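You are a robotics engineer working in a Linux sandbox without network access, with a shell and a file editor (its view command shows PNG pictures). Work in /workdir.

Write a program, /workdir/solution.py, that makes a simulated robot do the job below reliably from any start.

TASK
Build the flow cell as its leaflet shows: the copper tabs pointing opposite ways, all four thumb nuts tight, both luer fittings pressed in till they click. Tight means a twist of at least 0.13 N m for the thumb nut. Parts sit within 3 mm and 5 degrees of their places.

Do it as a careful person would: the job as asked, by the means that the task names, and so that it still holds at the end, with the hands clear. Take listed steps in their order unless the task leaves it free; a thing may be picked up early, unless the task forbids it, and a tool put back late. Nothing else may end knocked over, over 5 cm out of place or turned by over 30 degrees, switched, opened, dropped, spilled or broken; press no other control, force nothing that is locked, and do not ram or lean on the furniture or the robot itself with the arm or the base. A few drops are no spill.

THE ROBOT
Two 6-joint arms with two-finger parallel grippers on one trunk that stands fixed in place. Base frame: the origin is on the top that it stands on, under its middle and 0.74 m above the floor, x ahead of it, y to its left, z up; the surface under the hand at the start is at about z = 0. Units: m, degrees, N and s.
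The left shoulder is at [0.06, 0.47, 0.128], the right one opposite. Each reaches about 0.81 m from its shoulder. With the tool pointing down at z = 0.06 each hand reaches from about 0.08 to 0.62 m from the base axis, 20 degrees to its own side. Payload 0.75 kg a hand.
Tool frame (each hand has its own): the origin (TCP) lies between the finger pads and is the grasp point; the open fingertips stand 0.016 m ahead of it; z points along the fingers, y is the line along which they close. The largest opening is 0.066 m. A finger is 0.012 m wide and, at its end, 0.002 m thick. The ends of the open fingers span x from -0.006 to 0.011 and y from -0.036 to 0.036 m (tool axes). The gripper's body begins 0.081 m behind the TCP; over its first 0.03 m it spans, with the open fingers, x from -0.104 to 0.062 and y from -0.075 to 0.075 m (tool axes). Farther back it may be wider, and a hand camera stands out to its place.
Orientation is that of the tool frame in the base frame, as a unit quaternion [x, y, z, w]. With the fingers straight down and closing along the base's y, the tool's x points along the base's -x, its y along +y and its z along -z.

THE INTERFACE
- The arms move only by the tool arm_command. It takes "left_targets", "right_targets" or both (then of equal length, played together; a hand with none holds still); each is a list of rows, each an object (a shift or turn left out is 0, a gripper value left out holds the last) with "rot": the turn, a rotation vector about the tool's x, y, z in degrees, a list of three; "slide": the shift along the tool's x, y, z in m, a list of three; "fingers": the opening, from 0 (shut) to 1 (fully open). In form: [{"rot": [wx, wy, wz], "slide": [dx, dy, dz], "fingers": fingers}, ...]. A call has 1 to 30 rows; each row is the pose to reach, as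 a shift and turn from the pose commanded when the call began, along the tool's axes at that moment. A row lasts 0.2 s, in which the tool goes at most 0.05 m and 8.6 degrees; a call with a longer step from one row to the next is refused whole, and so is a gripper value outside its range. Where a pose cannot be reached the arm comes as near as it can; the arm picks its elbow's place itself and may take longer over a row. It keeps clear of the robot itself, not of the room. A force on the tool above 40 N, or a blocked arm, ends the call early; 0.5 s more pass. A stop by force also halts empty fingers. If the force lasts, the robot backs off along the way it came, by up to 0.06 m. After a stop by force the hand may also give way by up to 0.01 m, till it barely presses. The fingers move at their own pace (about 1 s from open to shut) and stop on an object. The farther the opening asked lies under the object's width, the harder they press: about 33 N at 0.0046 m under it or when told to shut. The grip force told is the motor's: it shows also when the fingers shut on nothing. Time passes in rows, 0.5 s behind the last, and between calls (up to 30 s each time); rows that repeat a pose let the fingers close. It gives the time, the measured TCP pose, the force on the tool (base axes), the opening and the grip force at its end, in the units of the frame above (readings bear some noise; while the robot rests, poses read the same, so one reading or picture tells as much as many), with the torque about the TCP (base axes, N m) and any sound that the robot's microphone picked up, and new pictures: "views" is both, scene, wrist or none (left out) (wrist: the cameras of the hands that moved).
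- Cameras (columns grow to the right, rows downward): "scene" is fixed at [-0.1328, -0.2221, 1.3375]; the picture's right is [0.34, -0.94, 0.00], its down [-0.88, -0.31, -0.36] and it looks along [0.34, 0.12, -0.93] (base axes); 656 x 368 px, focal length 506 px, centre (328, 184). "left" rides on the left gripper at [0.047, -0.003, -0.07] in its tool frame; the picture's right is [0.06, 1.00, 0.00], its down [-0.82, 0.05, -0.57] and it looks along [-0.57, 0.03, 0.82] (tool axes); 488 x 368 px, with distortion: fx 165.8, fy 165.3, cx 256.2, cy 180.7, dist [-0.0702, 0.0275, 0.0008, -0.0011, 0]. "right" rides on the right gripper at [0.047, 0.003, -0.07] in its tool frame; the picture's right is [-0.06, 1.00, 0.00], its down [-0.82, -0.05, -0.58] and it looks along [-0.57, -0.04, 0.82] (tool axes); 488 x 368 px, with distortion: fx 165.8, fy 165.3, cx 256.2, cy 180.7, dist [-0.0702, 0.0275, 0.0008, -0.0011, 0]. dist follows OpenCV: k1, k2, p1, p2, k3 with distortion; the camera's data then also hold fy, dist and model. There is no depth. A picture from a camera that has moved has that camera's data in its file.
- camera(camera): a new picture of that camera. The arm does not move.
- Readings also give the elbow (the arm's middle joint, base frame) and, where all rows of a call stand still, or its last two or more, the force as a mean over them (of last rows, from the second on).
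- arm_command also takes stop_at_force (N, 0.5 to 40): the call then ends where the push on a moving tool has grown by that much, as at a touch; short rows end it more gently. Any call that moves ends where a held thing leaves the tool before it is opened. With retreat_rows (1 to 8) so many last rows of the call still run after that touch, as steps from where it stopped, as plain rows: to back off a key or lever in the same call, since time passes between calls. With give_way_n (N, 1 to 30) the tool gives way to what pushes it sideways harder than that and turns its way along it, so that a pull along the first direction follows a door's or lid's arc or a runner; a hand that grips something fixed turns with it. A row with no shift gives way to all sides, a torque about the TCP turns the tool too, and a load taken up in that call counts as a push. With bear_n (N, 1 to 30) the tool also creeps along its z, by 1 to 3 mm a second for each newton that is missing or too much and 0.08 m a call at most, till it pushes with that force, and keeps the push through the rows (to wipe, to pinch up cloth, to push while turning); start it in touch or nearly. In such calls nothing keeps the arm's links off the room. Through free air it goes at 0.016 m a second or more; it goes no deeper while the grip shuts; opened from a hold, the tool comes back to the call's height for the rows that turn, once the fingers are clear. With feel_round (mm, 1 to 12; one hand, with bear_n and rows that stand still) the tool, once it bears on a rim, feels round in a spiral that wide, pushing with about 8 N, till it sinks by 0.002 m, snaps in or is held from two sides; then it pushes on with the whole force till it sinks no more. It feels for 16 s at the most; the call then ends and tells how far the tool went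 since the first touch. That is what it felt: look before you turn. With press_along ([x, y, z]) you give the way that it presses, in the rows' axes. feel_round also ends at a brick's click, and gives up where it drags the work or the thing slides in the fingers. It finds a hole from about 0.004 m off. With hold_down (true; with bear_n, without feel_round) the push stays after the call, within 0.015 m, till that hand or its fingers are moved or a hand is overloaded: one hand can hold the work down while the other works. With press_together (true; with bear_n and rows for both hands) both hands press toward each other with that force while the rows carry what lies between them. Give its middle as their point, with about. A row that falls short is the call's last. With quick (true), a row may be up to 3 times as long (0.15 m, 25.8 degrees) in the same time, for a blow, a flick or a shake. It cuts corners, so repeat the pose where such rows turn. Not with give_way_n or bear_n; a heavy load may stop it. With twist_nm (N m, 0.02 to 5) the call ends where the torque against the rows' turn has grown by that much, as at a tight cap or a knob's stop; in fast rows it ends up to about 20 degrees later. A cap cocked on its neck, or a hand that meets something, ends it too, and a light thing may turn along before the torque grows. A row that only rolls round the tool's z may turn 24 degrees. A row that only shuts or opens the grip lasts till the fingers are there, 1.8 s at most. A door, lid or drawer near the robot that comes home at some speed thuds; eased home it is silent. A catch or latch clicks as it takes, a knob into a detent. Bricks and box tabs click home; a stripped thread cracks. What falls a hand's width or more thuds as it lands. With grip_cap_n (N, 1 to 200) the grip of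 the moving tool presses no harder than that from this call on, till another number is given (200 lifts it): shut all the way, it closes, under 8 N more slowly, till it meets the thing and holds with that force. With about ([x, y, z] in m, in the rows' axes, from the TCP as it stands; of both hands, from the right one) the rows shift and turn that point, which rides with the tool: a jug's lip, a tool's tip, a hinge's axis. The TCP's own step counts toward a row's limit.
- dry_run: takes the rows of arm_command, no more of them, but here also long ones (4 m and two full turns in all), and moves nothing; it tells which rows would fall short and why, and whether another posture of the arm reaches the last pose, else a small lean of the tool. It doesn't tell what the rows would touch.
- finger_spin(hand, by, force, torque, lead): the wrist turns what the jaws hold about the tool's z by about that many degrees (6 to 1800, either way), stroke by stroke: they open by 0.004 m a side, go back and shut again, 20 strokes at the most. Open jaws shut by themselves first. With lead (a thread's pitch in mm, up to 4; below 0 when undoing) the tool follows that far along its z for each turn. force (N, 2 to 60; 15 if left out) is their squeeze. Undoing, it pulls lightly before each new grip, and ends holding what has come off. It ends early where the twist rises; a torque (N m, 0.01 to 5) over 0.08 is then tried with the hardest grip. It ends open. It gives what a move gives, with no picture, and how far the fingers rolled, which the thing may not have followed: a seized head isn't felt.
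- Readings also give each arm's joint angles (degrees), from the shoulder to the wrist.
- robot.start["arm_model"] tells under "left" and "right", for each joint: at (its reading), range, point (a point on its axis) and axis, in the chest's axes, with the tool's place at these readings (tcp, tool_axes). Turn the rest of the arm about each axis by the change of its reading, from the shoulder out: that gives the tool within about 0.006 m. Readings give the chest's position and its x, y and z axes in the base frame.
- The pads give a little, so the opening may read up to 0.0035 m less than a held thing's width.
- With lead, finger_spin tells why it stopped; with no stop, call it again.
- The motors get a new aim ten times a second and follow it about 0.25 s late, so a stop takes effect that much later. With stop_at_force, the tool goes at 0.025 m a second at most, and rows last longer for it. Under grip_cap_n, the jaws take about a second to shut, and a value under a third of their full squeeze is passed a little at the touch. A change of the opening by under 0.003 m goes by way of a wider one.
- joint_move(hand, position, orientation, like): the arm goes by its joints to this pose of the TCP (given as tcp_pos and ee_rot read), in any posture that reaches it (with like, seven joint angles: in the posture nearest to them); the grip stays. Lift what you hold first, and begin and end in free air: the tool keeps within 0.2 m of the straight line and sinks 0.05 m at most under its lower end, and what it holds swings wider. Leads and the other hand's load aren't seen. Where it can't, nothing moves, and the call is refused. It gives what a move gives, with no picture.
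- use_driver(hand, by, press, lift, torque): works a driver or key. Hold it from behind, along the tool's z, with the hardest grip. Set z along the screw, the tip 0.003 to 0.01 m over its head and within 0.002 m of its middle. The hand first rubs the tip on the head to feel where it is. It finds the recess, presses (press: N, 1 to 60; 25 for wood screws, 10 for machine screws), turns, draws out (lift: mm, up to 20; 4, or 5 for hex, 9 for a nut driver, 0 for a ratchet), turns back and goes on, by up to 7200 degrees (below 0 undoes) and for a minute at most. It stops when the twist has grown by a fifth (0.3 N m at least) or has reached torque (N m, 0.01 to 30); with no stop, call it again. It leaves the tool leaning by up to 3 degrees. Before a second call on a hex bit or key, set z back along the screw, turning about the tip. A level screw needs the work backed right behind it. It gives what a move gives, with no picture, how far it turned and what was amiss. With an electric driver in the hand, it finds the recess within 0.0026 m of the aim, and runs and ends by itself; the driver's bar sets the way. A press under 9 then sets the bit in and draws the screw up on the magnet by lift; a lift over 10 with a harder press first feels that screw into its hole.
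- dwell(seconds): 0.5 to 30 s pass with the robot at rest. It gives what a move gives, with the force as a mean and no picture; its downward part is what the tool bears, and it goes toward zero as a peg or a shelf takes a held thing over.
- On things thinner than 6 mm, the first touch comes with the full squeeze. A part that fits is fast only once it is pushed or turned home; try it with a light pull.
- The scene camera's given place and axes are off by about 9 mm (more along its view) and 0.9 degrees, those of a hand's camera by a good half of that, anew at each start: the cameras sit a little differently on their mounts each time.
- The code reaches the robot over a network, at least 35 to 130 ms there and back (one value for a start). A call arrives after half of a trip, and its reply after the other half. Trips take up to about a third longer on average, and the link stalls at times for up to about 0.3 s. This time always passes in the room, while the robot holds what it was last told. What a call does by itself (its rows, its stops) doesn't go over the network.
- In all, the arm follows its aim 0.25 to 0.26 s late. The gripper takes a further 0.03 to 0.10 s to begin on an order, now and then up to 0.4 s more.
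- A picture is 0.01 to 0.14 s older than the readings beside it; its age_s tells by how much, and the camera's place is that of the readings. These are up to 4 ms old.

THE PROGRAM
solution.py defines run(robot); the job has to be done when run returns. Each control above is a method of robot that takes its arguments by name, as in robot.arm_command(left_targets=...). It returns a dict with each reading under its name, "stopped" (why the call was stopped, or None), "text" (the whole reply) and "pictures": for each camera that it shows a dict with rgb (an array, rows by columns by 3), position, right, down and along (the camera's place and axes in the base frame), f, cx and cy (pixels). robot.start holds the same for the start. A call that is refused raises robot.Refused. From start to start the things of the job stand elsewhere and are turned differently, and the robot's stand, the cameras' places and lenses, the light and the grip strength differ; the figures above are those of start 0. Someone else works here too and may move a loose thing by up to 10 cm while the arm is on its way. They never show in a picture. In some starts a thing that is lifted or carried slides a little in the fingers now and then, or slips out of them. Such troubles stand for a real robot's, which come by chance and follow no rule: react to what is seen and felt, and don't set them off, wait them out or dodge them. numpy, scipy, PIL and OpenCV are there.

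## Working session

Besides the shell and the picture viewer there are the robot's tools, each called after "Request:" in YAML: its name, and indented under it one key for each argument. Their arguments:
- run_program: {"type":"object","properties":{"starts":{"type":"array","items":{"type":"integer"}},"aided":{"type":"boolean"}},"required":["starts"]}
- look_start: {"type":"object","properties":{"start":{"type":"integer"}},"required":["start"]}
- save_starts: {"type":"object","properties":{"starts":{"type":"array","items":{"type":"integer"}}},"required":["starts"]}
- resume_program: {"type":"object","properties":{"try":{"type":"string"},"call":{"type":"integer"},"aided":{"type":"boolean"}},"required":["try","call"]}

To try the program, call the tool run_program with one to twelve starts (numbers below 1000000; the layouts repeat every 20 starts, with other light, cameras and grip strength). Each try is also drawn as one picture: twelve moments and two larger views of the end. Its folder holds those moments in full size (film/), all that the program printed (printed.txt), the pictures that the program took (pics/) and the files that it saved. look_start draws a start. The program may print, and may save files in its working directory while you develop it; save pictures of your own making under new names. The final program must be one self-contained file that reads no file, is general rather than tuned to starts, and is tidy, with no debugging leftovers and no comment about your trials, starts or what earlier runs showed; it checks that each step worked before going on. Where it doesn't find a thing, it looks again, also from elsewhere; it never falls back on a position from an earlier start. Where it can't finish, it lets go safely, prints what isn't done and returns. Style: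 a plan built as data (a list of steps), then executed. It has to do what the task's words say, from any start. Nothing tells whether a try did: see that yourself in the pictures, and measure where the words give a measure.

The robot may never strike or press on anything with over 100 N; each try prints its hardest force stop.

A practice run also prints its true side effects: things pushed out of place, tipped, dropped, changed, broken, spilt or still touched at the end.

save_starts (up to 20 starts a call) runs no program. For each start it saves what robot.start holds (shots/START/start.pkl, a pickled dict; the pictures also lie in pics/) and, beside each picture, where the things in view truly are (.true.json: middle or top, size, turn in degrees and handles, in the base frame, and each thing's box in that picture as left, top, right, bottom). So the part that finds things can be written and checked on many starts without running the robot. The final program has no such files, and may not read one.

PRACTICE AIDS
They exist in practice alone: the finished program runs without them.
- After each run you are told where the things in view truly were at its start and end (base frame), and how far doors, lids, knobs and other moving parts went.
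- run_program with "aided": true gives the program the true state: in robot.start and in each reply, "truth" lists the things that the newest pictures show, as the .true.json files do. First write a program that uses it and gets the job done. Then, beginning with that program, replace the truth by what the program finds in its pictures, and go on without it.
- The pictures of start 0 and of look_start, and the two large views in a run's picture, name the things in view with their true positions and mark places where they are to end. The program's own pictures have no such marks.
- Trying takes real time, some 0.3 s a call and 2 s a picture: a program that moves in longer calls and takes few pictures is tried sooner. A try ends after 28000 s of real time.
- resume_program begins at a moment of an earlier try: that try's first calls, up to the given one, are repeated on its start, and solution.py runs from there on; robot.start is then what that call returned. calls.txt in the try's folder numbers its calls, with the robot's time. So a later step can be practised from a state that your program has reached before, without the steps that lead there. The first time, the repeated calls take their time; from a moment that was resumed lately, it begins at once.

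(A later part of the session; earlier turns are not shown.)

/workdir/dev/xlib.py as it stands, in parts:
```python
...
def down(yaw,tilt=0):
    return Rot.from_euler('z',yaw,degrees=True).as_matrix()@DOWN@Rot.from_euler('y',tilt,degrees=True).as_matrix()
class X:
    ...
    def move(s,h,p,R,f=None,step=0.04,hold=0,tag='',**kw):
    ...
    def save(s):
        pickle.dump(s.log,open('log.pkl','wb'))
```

View /workdir/tmp/a.png

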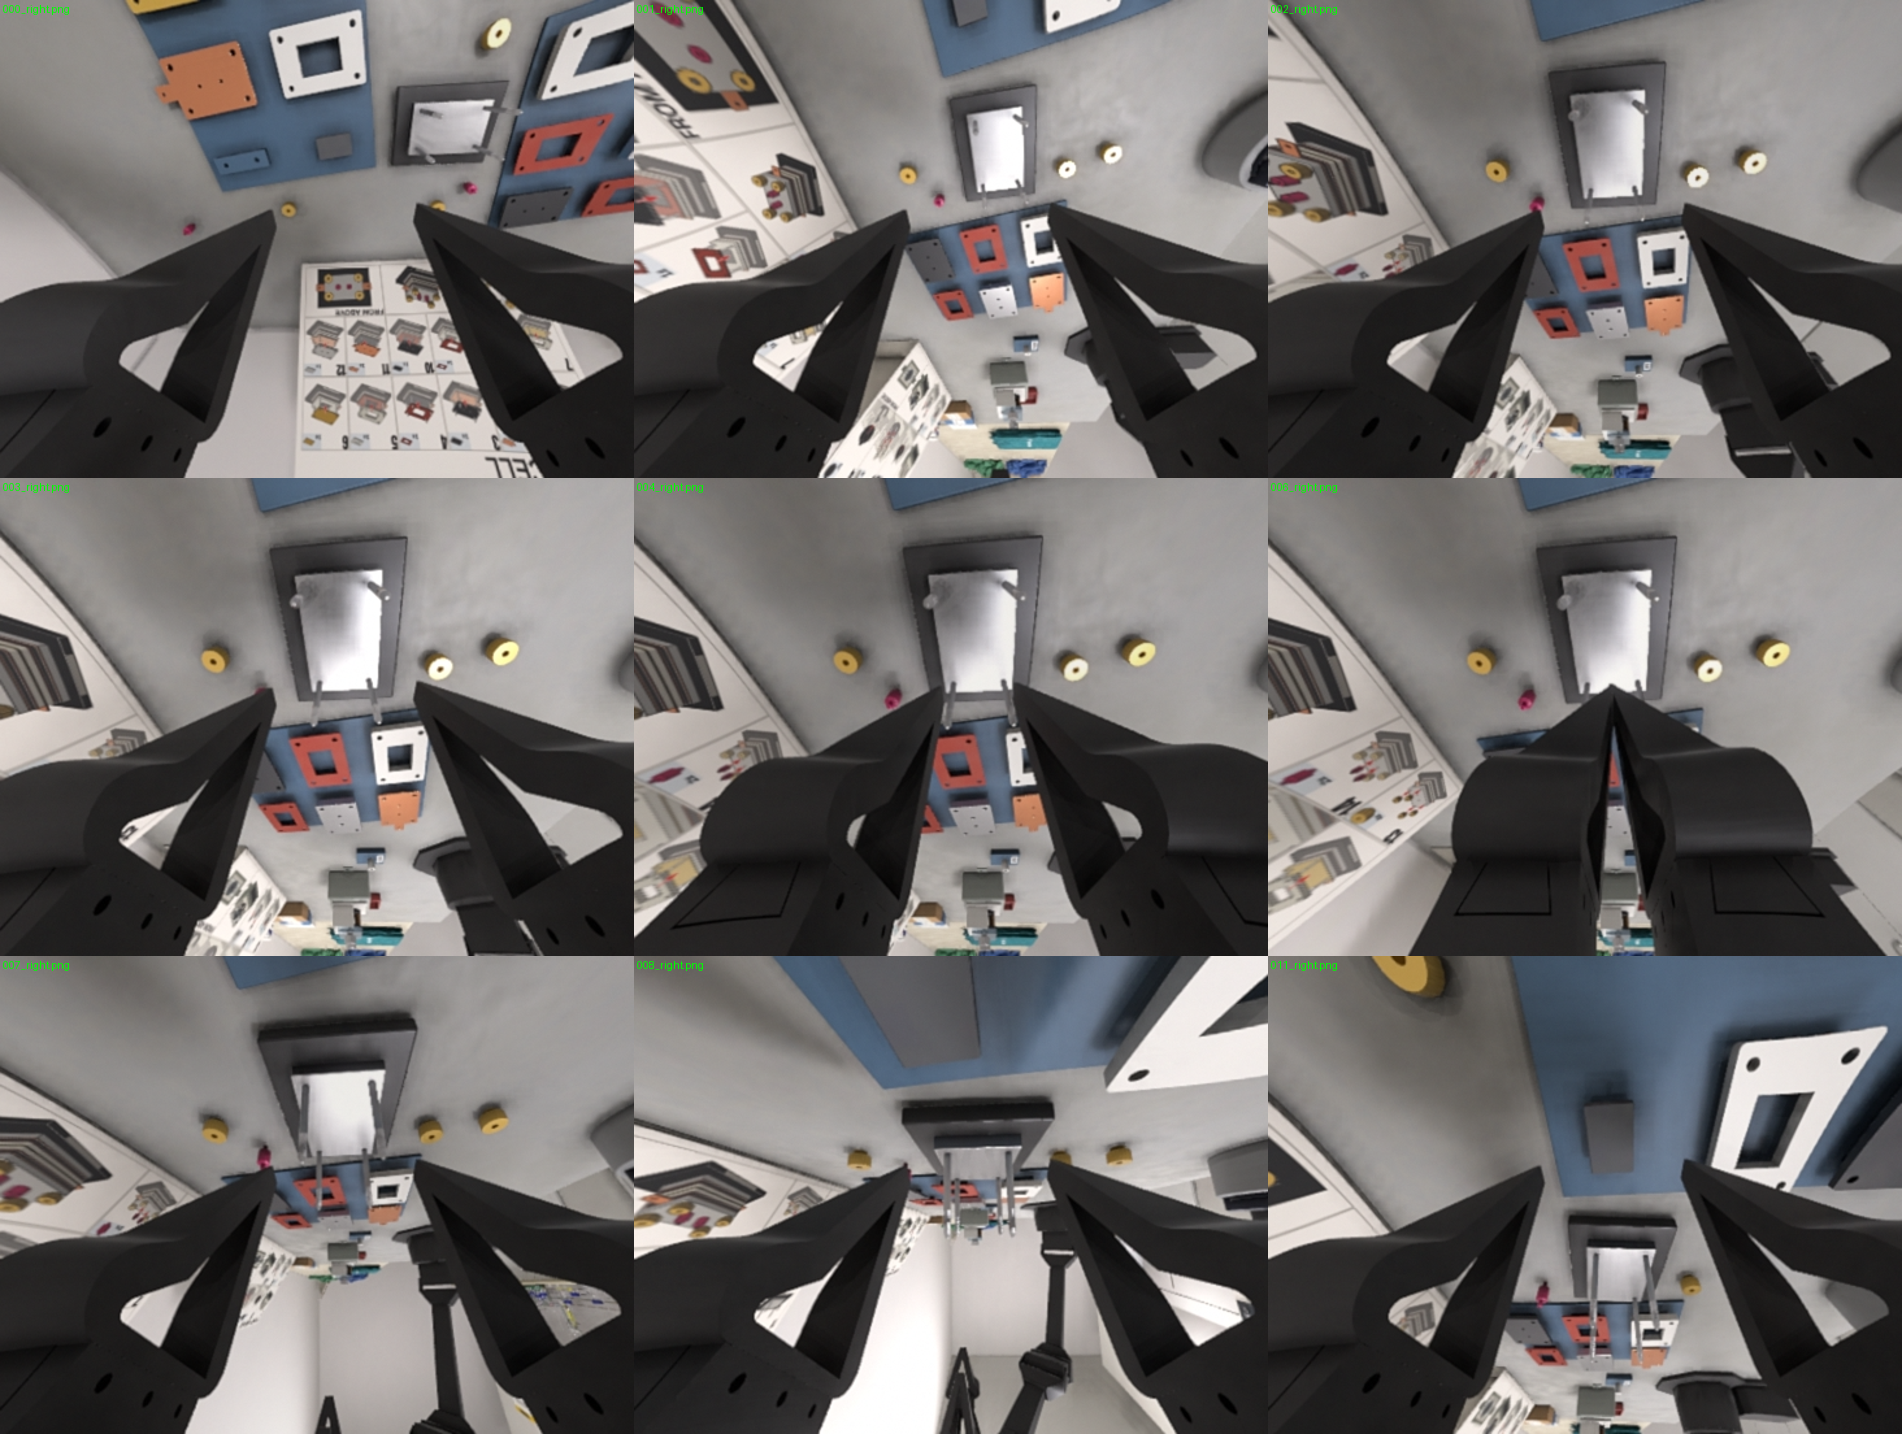

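View /workdir/tmp/b.png

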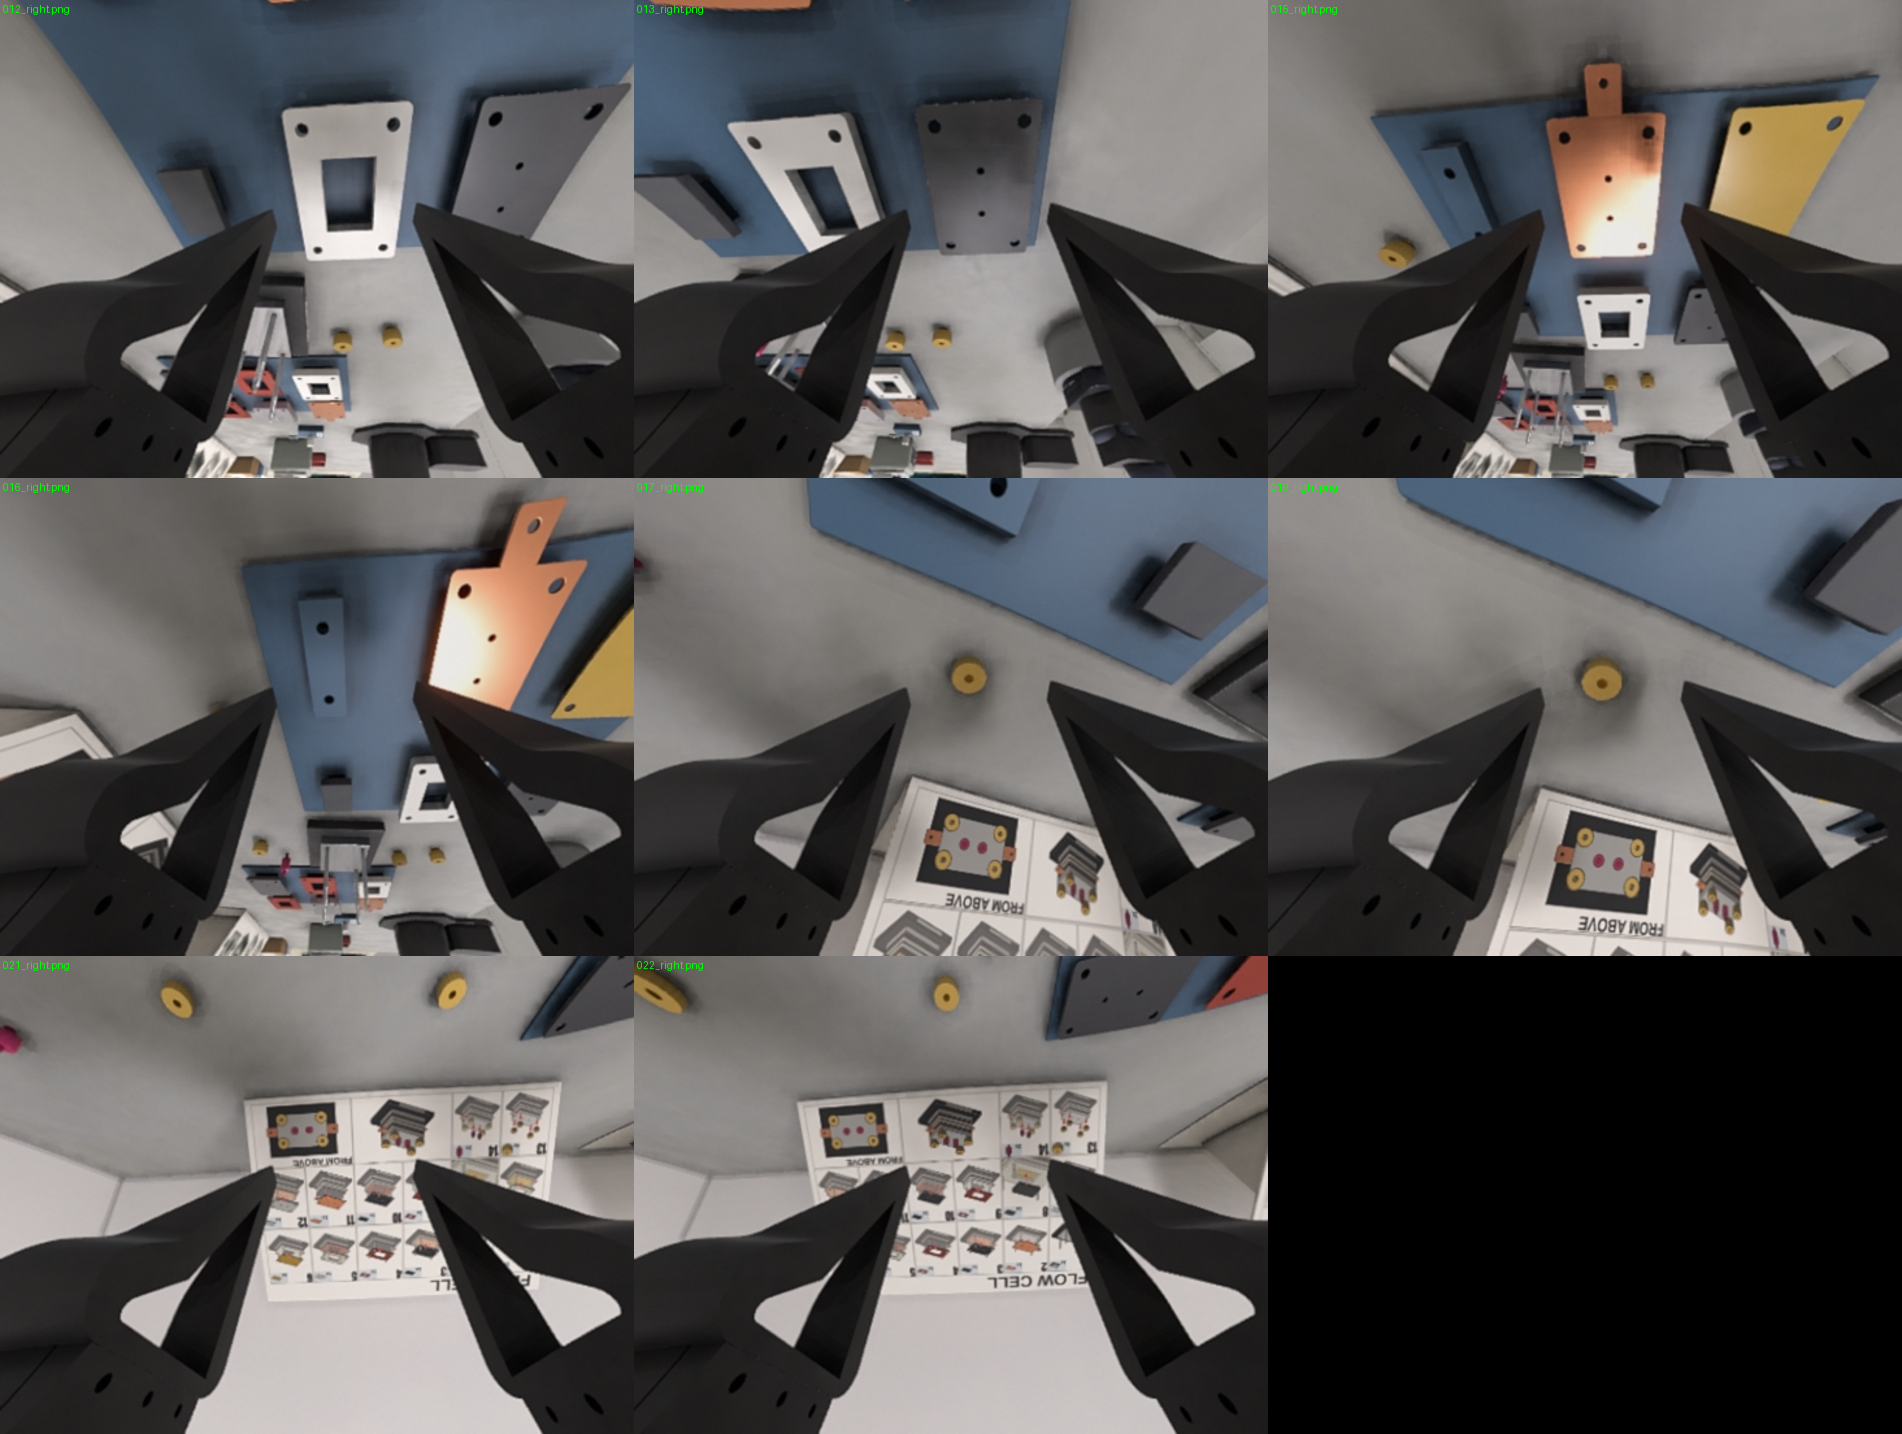

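```bash
cd /workdir; python3 - <<'E'
from PIL import Image
P='runs/003_start0/pics/'
items=[('004',(170,30,350,210)),('007',(170,30,350,210)),('008',(180,90,340,250)),('011',(180,180,340,340)),('012',(180,50,350,220)),('015',(170,35,350,215))]
M=Image.new('RGB',(1800,1200))
for k,(n,b) in enumerate(items):
    M.paste(Image.open(P+n+'_right.png').crop(b).resize((600,600),Image.BICUBIC),((k%3)*600,(k//3)*600))
M.save('tmp/a.png')
E
```

```text
(no output)
```

View /workdir/tmp/a.png

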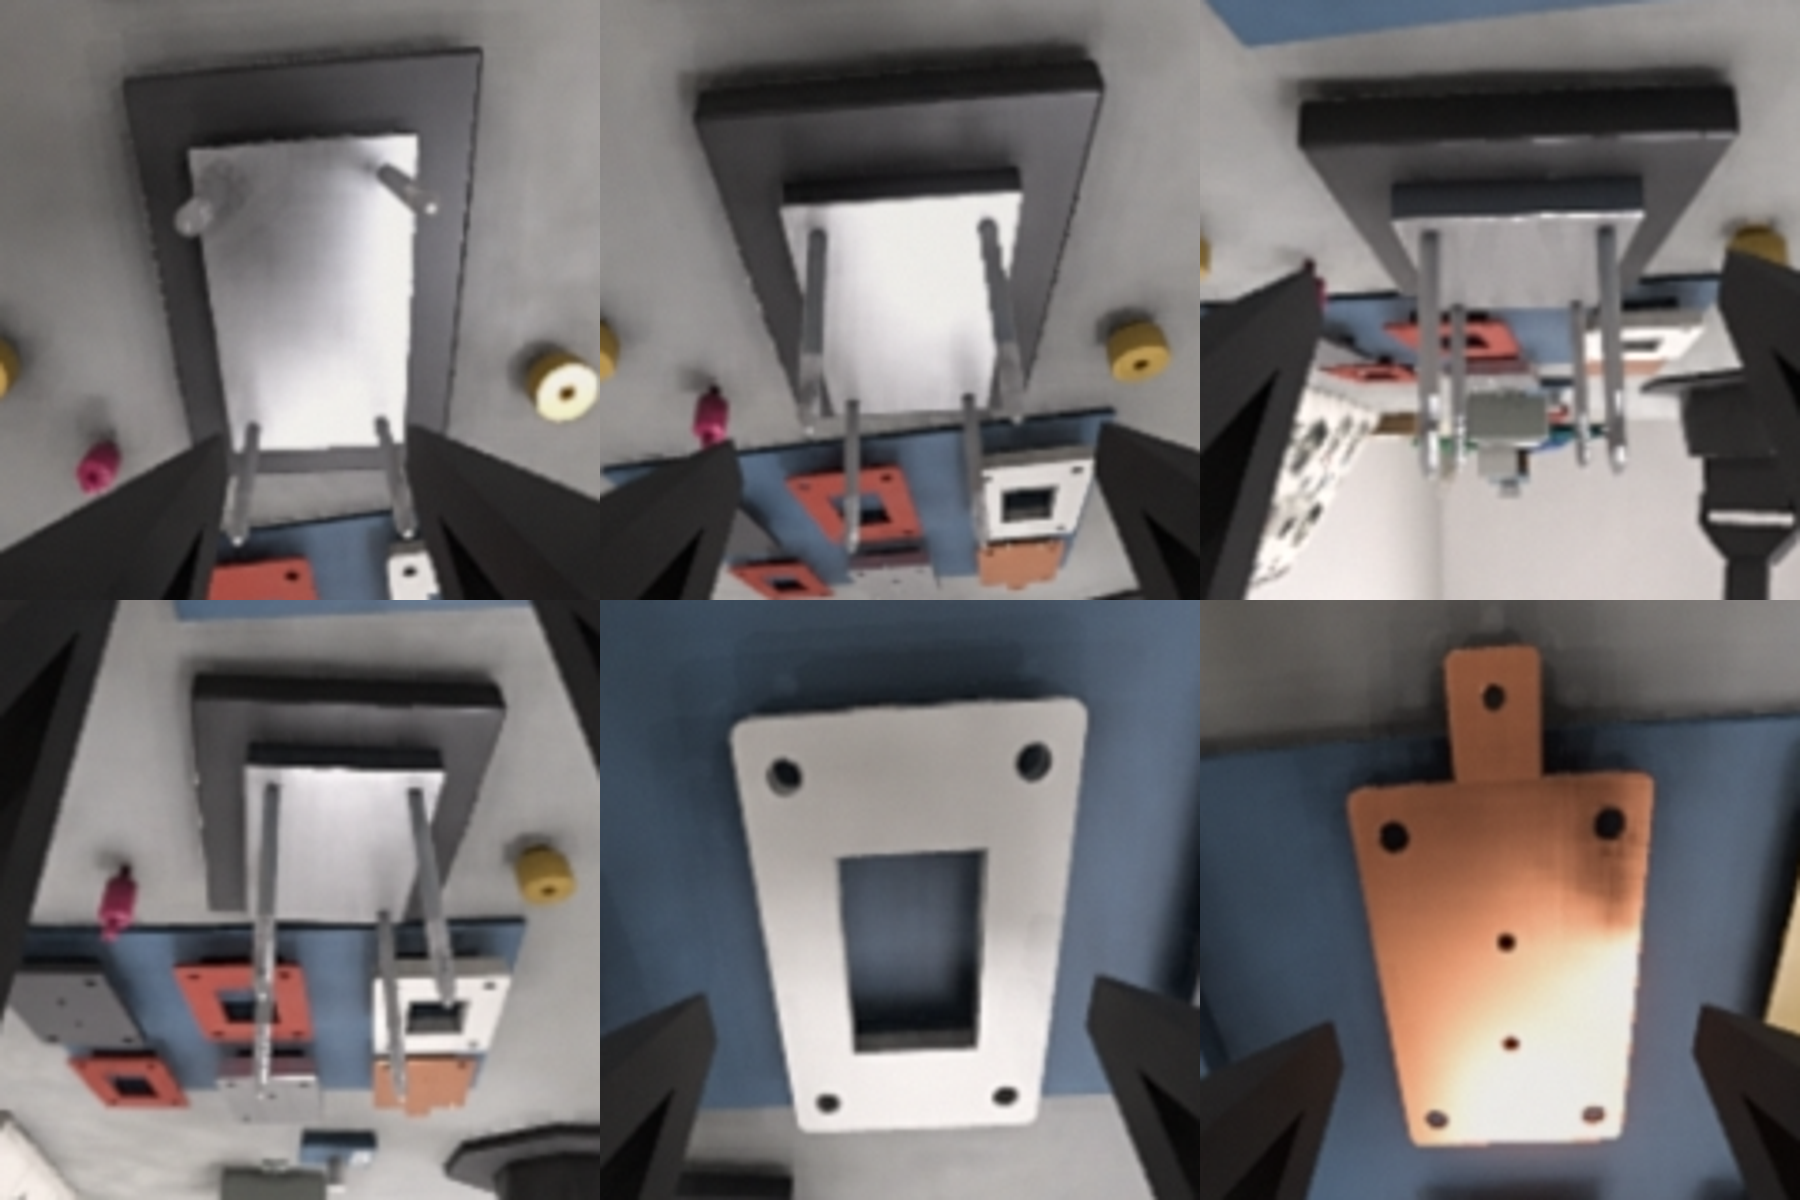

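```bash
cd /workdir; python3 - <<'E'
import pickle,numpy as np
from PIL import Image
from scipy.spatial.transform import Rotation as Rot
np.set_printoptions(precision=4,suppress=True)
M=Image.new('RGB',(1800,1000))
for s in range(20):
    st=pickle.load(open(f'shots/{s}/start.pkl','rb'))
    o=[]
    for h in('left','right'):
        p=st['pictures'][h];R=Rot.from_quat(st[h+'_ee_rot']).as_matrix()
        o+=[R.T@(p['position']-st[h+'_tcp_pos']),R.T@p['along'],p['f'],p['cx'],p['cy']]
    if s<8: print(s,*o,p['dist'])
    if s<6:
        a=(st['pictures']['right']['rgb']/255.)**0.6*255
        M.paste(Image.fromarray(a.astype('uint8')).crop((120,120,420,368)).resize((600,496),Image.BICUBIC),((s%3)*600,(s//3)*500))
M.save('tmp/a.png')
E
```

```text
0 [ 0.0472 -0.0029 -0.0696] [-0.5743  0.0344  0.818 ] 165.8 256.2 180.7 [ 0.047   0.0038 -0.0697] [-0.5747 -0.0355  0.8176] 165.8 256.2 180.7 [-0.0702  0.0275  0.0008 -0.0011  0.    ]
1 [ 0.0469 -0.003  -0.0695] [-0.5741  0.033   0.8181] 165.8 256.2 180.7 [ 0.0475  0.0019 -0.0701] [-0.5725 -0.0353  0.8191] 165.8 256.2 180.7 [-0.0702  0.0275  0.0008 -0.0011  0.    ]
2 [ 0.0471 -0.0025 -0.0695] [-0.5734  0.0345  0.8186] 165.8 256.2 180.7 [ 0.0464  0.0035 -0.0696] [-0.5737 -0.0345  0.8183] 165.8 256.2 180.7 [-0.0702  0.0275  0.0008 -0.0011  0.    ]
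3 [ 0.047  -0.0028 -0.0694] [-0.574   0.0348  0.8181] 165.8 256.2 180.7 [ 0.0478  0.002  -0.0699] [-0.574  -0.0352  0.8181] 165.8 256.2 180.7 [-0.0702  0.0275  0.0008 -0.0011  0.    ]
4 [ 0.0472 -0.0029 -0.0698] [-0.5759  0.0359  0.8168] 165.8 256.2 180.7 [ 0.0471  0.0023 -0.0697] [-0.575  -0.0347  0.8174] 165.8 256.2 180.7 [-0.0702  0.0275  0.0008 -0.0011  0.    ]
5 [ 0.0475 -0.003  -0.0697] [-0.5759  0.0353  0.8167] 165.8 256.2 180.7 [ 0.048   0.0026 -0.07  ] [-0.5765 -0.0323  0.8165] 165.8 256.2 180.7 [-0.0702  0.0275  0.0008 -0.0011  0.    ]
6 [ 0.0473 -0.0031 -0.0695] [-0.5736  0.0331  0.8184] 165.8 256.2 180.7 [ 0.0472  0.0023 -0.0699] [-0.5741 -0.0341  0.818 ] 165.8 256.2 180.7 [-0.0702  0.0275  0.0008 -0.0011  0.    ]
7 [ 0.0472 -0.003  -0.0698] [-0.5722  0.0338  0.8193] 165.8 256.2 180.7 [ 0.0474  0.0024 -0.0698] [-0.5729 -0.0343  0.8188] 165.8 256.2 180.7 [-0.0702  0.0275  0.0008 -0.0011  0.    ]
```

View /workdir/tmp/a.png

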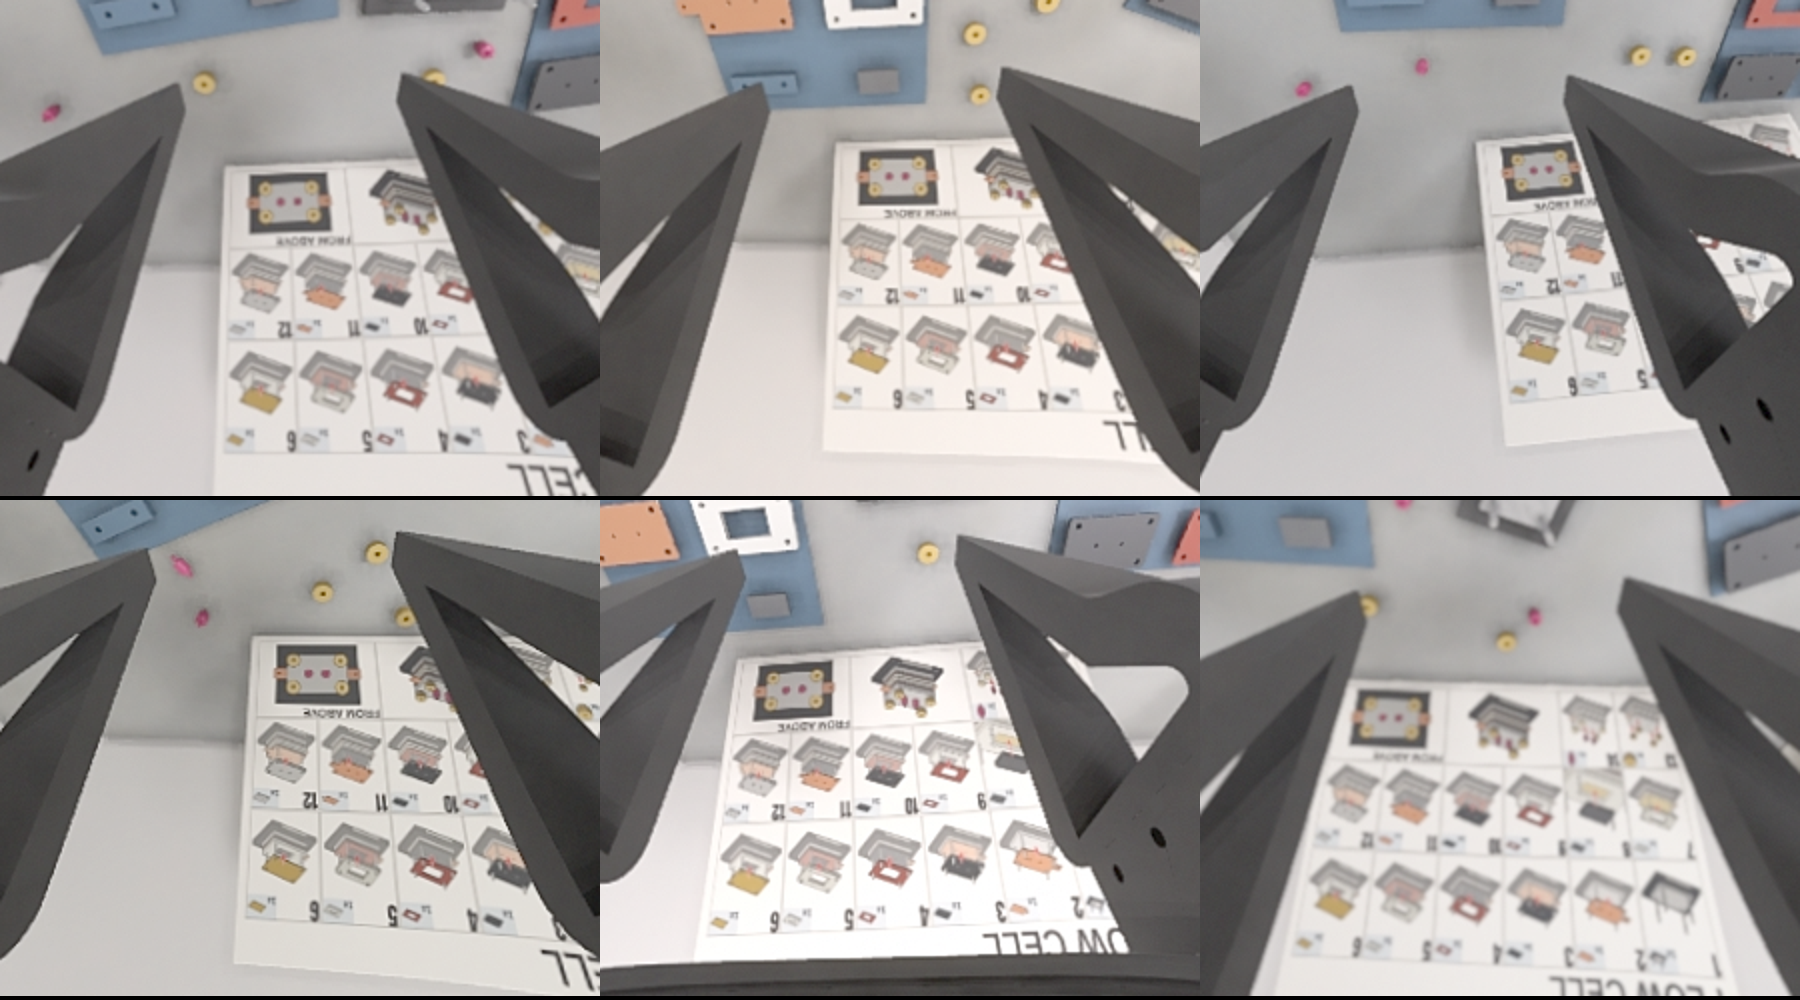

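```bash
cd /workdir; cat > dev/vis0.py <<'E'
import numpy as np, cv2, pickle
from scipy.spatial.transform import Rotation as Rot
np.set_printoptions(precision=4, suppress=True, linewidth=170)
def frame(R=None,p=(0,0,0)):
    T=np.eye(4); T[:3,:3]=np.eye(3) if R is None else R; T[:3,3]=p; return T
def inv(T): return frame(T[:3,:3].T,-T[:3,:3].T@T[:3,3])
def app(T,P): return P@T[:3,:3].T+T[:3,3]
def twist(x): return frame(cv2.Rodrigues(np.array(x[3:6],float))[0],x[:3])
def untwist(T): return np.r_[T[:3,3],Rot.from_matrix(T[:3,:3]).as_rotvec()]
def rz(a): return Rot.from_euler('z',a,degrees=True).as_matrix()
def show(T):
    x=untwist(T); return np.r_[x[:3]*1000,np.degrees(x[3:])].round(2)
class View:
    def __init__(s,p):
        s.rgb=p['rgb']; s.img=cv2.GaussianBlur(s.rgb.astype('f4'),(0,0),0.6)
        R=np.column_stack([p['right'],p['down'],p['along']]); u,_,v=np.linalg.svd(R)
        s.T=frame(u@v,p['position']); s.f=np.array([p['f'],p.get('fy',p['f'])]); s.c=np.array([p['cx'],p['cy']]); s.d=np.array(p.get('dist',np.zeros(5)),float)
    def px(s,P):
        z=np.maximum(P[...,2],1e-3); x=P[...,0]/z; y=P[...,1]/z; r=x*x+y*y; k1,k2,p1,p2,k3=s.d
        g=1+r*(k1+r*(k2+r*k3))
        return np.stack([x*g+2*p1*x*y+p2*(r+2*x*x),y*g+p1*(r+2*y*y)+2*p2*x*y],-1)*s.f+s.c
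    def rays(s,uv):
        K=np.array([[s.f[0],0,s.c[0]],[0,s.f[1],s.c[1]],[0,0,1]])
        xy=cv2.undistortPointsIter(np.array(uv,float).reshape(-1,1,2),K,s.d,None,None,(3,50,1e-9)).reshape(-1,2)
        return np.c_[xy,np.ones(len(xy))]
    def sample(s,uv):
        uv=uv.astype('f4'); return cv2.remap(s.img,uv[...,0],uv[...,1],cv2.INTER_CUBIC,borderMode=cv2.BORDER_REPLICATE)
    def edges(s,uv,n,reach,pol=None):
        o=np.arange(-reach-1,reach+1.01,0.5)
        pr=s.sample(uv[:,None]+o[None,:,None]*n[:,None])
        dg=pr[:,2:]-pr[:,:-2]; g=np.linalg.norm(dg,axis=2)/1.732; o=o[1:-1]
        if pol is not None: g=np.where(dg.sum(2)*pol[:,None]<0,0,g)
        pk=(g[:,1:-1]>=g[:,:-2])&(g[:,1:-1]>g[:,2:])
        sc=np.where(pk,np.sqrt(g[:,1:-1])*np.exp(-0.5*(o[1:-1]/reach)**2),0)
        k=sc.argmax(1)+1; i=np.arange(len(k)); a,b,c=g[i,k-1],g[i,k],g[i,k+1]
        off=o[k]+0.25*(a-c)/np.minimum(a-2*b+c,-1e-6)
        return off,np.where(sc.max(1)>0,b,0)
def seg(a,b,n):
    a,b=np.array(a,float),np.array(b,float); t=(np.arange(n)+.5)/n
    return np.c_[a+t[:,None]*(b-a),np.tile((b-a)/np.linalg.norm(b-a),(n,1))]
def rect(hx,hy,z,m=0.003,n=(30,20),cx=0):
    return np.vstack([seg((cx+hx,-hy+m,z),(cx+hx,hy-m,z),n[1]),seg((cx+hx-m,hy,z),(cx-hx+m,hy,z),n[0]),seg((cx-hx,hy-m,z),(cx-hx,-hy+m,z),n[1]),seg((cx-hx+m,-hy,z),(cx+hx-m,-hy,z),n[0])])
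def circ(x,y,z,r,n=12):
    a=np.arange(n)*2*np.pi/n; c,s=np.cos(a),np.sin(a)
    return np.c_[x+r*c,y+r*s,np.full(n,z),-s,c,0*c]
def measure(v,T,E,reach,pol=None):
    uv=v.px(app(T,E[:,:3])); t=v.px(app(T,E[:,:3]+1e-4*E[:,3:6]))-uv; t/=np.linalg.norm(t,axis=1)[:,None]+1e-12
    n=np.c_[t[:,1],-t[:,0]]; off,g=v.edges(uv,n,reach,pol)
    ok=(uv[:,0]>3)&(uv[:,0]<v.rgb.shape[1]-4)&(uv[:,1]>3)&(uv[:,1]<v.rgb.shape[0]-4)
    return uv+off[:,None]*n,n,g*ok,off
def fit(v,T,model,reaches=(10,8,6,4,3,2,2,1.5),prior=(.02,.02,.02,.1,.1,.1)):
    T0=T
    for reach in reaches:
        E=model(inv(T)[:3,3]); q,n,g,off=measure(v,T,E,reach); w0=np.clip((g-2)/8,0,1)
        for it in range(3):
            res=lambda T:((v.px(app(T,E[:,:3]))-q)*n).sum(1)
            r=res(T); J=np.stack([(res(T@twist(np.eye(6)[i]*1e-5))-r)/1e-5 for i in range(6)],1)
            w=w0/(1+(r/(reach*(0.5 if it==0 else 0.25)))**2)**2
            P=np.diag(1/np.array(prior)**2)*reach**2
            T=T@twist(-np.linalg.solve(J.T@(J*w[:,None])+P,J.T@(w*r)+P@untwist(inv(T0)@T)))
    return T,float(((np.abs(r)<1)*w0).mean()),r,w
def coarse(v,T,model,span=0.04,step=0.0025,yaws=(-6,-3,0,3,6),zs=(-.015,0,.015)):
    gx=cv2.Sobel(v.img,-1,1,0)/8; gy=cv2.Sobel(v.img,-1,0,1)/8
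    a=(gx*gx).mean(2);b=(gy*gy).mean(2);c=(gx*gy).mean(2)
    F=cv2.GaussianBlur(np.dstack([a-b,2*c])/(a+b+16)[...,None],(0,0),1.5)
    E=model(inv(T)[:3,3])[::2]; g=np.arange(-span,span+1e-9,step); G=np.stack(np.meshgrid(g,g,[0]),-1).reshape(-1,3)
    best=[]
    for z in zs:
      for y in yaws:
        T1=T@frame(rz(y),(0,0,z)); P=app(T1,E[:,:3])[None]+(G@T[:3,:3].T)[:,None]
        uv=v.px(P); t=v.px(P+1e-4*E[:,3:6]@T1[:3,:3].T)-uv; t/=np.linalg.norm(t,axis=2)[...,None]
        f=cv2.remap(F,uv[...,0].astype('f4'),uv[...,1].astype('f4'),cv2.INTER_LINEAR)
        sc=(f[...,0]*(t[...,1]**2-t[...,0]**2)-f[...,1]*2*t[...,0]*t[...,1]).mean(1); k=sc.argmax()
        best.append((sc[k],T@frame(rz(y),G[k]+(0,0,z))))
    best.sort(key=lambda b:-b[0]); return [b[1] for b in best[:4]]
def draw(v,items,S=4,pad=15):
    U=[v.px(app(T,E[:,:3])) for T,E in items]; A=np.vstack(U)
    x0,y0=np.maximum(A.min(0)-pad,0).astype(int); x1,y1=(A.max(0)+pad).astype(int)
    c=v.rgb[y0:y1,x0:x1]; S=S if S<20 else S/max(c.shape[:2])
    im=cv2.resize(c,None,fx=S,fy=S,interpolation=cv2.INTER_CUBIC)
    for k,uv in enumerate(U):
        for u in uv: cv2.circle(im,tuple(np.round(((u-(x0,y0)+.5)*S-.5)*16).astype(int)),16,[(0,255,0),(0,0,255),(255,0,255),(0,255,255)][k%4],-1,cv2.LINE_AA,4)
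    return im
def sheet(ims,out,cols=3):
    h=max(i.shape[0] for i in ims);w=max(i.shape[1] for i in ims); M=np.zeros((h*((len(ims)+cols-1)//cols),w*min(cols,len(ims)),3),'u1')
    for k,i in enumerate(ims): M[(k//cols)*h:(k//cols)*h+i.shape[0],(k%cols)*w:(k%cols)*w+i.shape[1]]=i
    cv2.imwrite(out,M[...,::-1])
E
cat > dev/m1.py <<'E'
from vis0 import *
L=pickle.load(open('../runs/003_start0/log.pkl','rb'))
ims=[]
for tag,pos,yaw,z in [('frame',(.23,-.177),-84,.023),('graphite',(.14,-.186),-84,.020),('copper',(.244,-.3012),-84,.017)]:
    r=[r for t,r in L if t==tag][0]; v=View(r['pictures']['right'])
    W=frame(rz(yaw),(*pos,z)); model=lambda c:rect(.045,.029,0)
    c=[fit(v,T,model) for T in coarse(v,inv(v.T)@W,model)]; T,sc,_,_=max(c,key=lambda a:a[1])
    print(tag,sc,'cam err (tool true vs told)',show(inv(v.T)@W@inv(T)))
    g=np.arange(-.07,.0701,.0002); X,Y=np.meshgrid(g,g[150:-150]); uv=v.px(app(T,np.dstack([X,Y,0*X])))
    im=np.clip(v.sample(uv),0,255).astype('u1')
    for k in range(0,701,25): im[:8 if k%50 else 16,k]=(0,255,0); 
    for k in range(0,401,25): im[k,:8 if k%50 else 16]=(0,255,0)
    ims.append(im)
    from scipy.optimize import least_squares
    def ff(mk,x0):
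        x=np.array(x0,float)
        for reach in (3,2,1.5,1.5):
            q,n,g,_=measure(v,T,mk(x),reach)
            x=least_squares(lambda x:((v.px(app(T,mk(x)[:,:3]))-q)*n).sum(1)*(g>3),x,loss='cauchy',f_scale=.5,x_scale=1e-3).x
        return (x*1000).round(2)
    for sx in(1,-1):
        for sy in (1,-1): print('  hole',ff(lambda x:circ(x[0],x[1],0,x[2],24),(sx*.037,sy*.021,.003)))
        if tag!='frame': print('  port',ff(lambda x:circ(x[0],x[1],0,x[2],24),(sx*.012,0,.002)))
    if tag=='frame': print(' win',ff(lambda x:rect(x[0],x[1],0,cx=x[2]),(.022,.014,0)))
    if tag=='copper': print(' tab',ff(lambda x:rect(x[0],x[1],0,cx=x[2]),(.01,.008,.055)))
sheet(ims,'../tmp/a.png',2)
E
cd dev; python3 m1.py
```

```text
frame 1.0 cam err (tool true vs told) [-3.64 -4.44 -3.93 -0.86 -0.68 -0.05]
  hole [35.66 21.06  2.87]
  hole [ 35.75 -20.97   2.89]
  hole [-35.9   20.98   2.64]
  hole [-36.01 -20.86   2.72]
 win [21.76 13.66 -0.05]
graphite 0.6972151398658752 cam err (tool true vs told) [-7.89 -4.94 -3.38 -1.47 -0.67  0.29]
  hole [37.47 16.41  7.92]
  hole [ 36.48 -21.07   2.56]
  port [13.13  2.28  1.39]
  hole [-36.29  23.36  -0.01]
  hole [-39.98 -20.2    3.46]
  port [-13.06   5.57  -1.66]
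copper 0.9594601392745972 cam err (tool true vs told) [-2.46 -2.72 -3.84 -0.36 -1.08 -0.27]
  hole [35.82 20.92  2.83]
  hole [ 35.87 -21.2    3.  ]
  port [12.79 -0.08  1.8 ]
  hole [-35.83  20.97   2.93]
  hole [-36.04 -20.97   2.87]
  port [-12.97  -0.02   1.66]
 tab [10.15  8.1  54.81]
```

View /workdir/tmp/a.png

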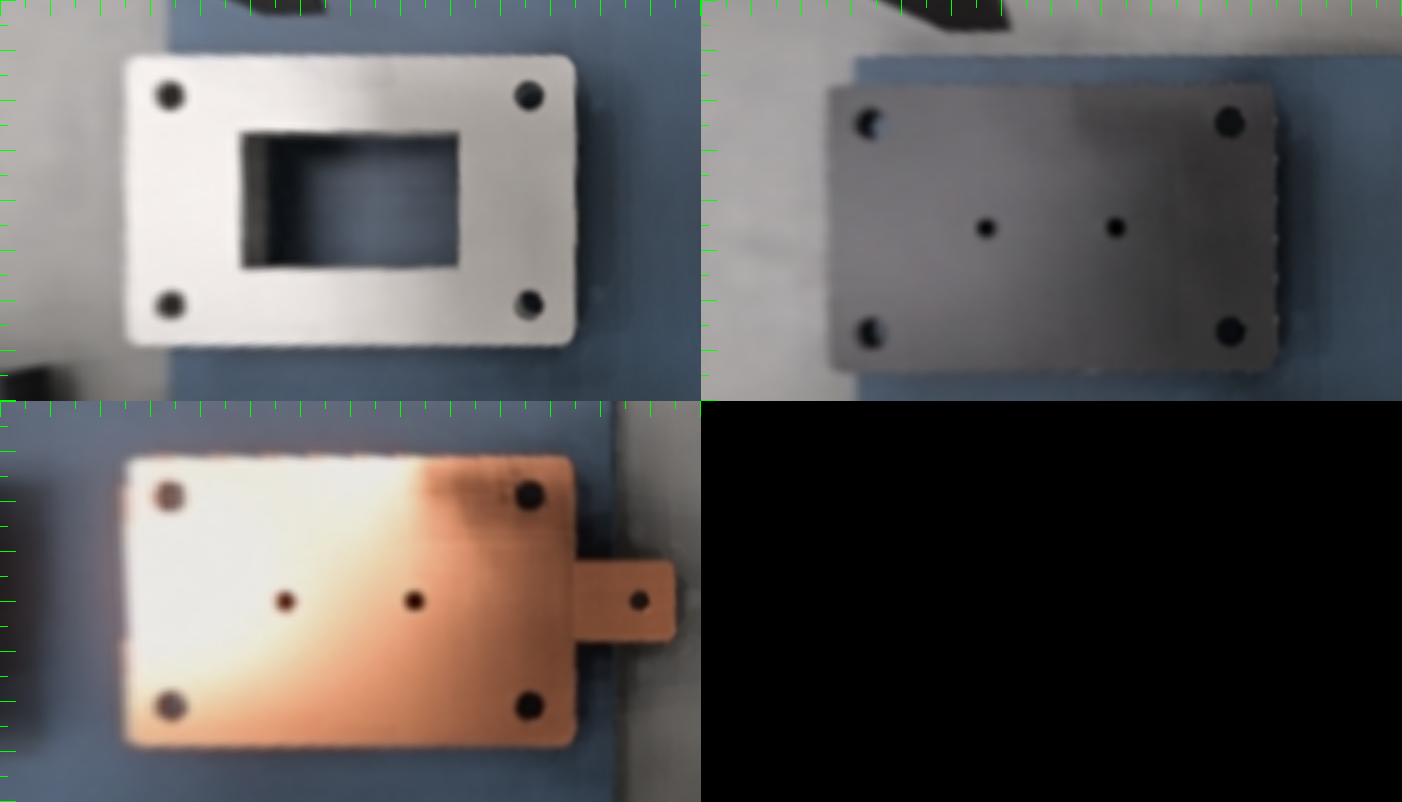

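```bash
cd /workdir; cat dev/xlib.py > solution.py; cat >> solution.py <<'E'
def run(robot):
    x=X(robot)
    x.move('left',[0.25,0.35,0.25],down(0),tag='park')
    R=down(90)
    x.move('right',[0.305,-0.03,0.16],R,tag='a')
    for k,(p,yaw,t) in enumerate([([0.305,-0.03,0.10],90,0),([0.305,-0.0,0.10],90,0),([0.305,0.0,0.10],90,-20),([0.305,-0.03,0.10],90,-25),([0.305,-0.0,0.11],90,-45),([0.305,-0.03,0.11],45,-35),([0.305,-0.03,0.11],0,-35),([0.335,-0.03,0.105],0,-35),([0.335,-0.03,0.11],0,-50),([0.335,-0.03,0.11],0,0)]):
        x.move('right',p,down(yaw,t),hold=2,views='wrist',tag='base')
    # luer at about (0.39,0.03)
    x.move('right',[0.40,0.02,0.13],down(0),hold=2,tag='up')
    x.move('right',[0.40,-0.10,0.13],down(90),hold=2,tag='up')
    x.move('right',[0.40,-0.02,0.05],down(90,-30),hold=2,views='wrist',tag='luer')
    x.move('right',[0.405,0.03,0.04],down(90,-15),hold=2,views='wrist',tag='luer')
    x.move('right',[0.40,-0.1,0.15],down(90),hold=2,tag='up')
    x.move('right',[0.36,-0.2,0.15],down(0),hold=2,views='both',tag='up')
    x.move('right',[0.36,-0.36,0.12],down(0),hold=2,views='wrist',tag='luer2')
    # joint behaviour
    p=np.array([0.28,-0.1,0.15])
    x.move('right',p,R,hold=2,tag='j')
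    for ax in range(3):
        for d in (2,4,6,8,10,12,14,12,10,8,6,4,2,0,-2,-4):
            q=p.copy(); q[ax]+=d/1000
            x.move('right',q,R,tag='j%d'%ax)
        x.move('right',p,R,tag='j')
    for t in (1,2,4,8):
        r=robot.dwell(seconds=t); print(r['right_tcp_pos'],r['right_wrist_force'])
    for k,(p,yaw,t) in enumerate([([0.47,-0.12,0.21],0,-40),([0.47,0.0,0.21],0,-40)]):
        x.move('right',p,down(yaw,t),hold=2,views='wrist',tag='leaf')
    x.save()
E
```

```text
(no output)
```

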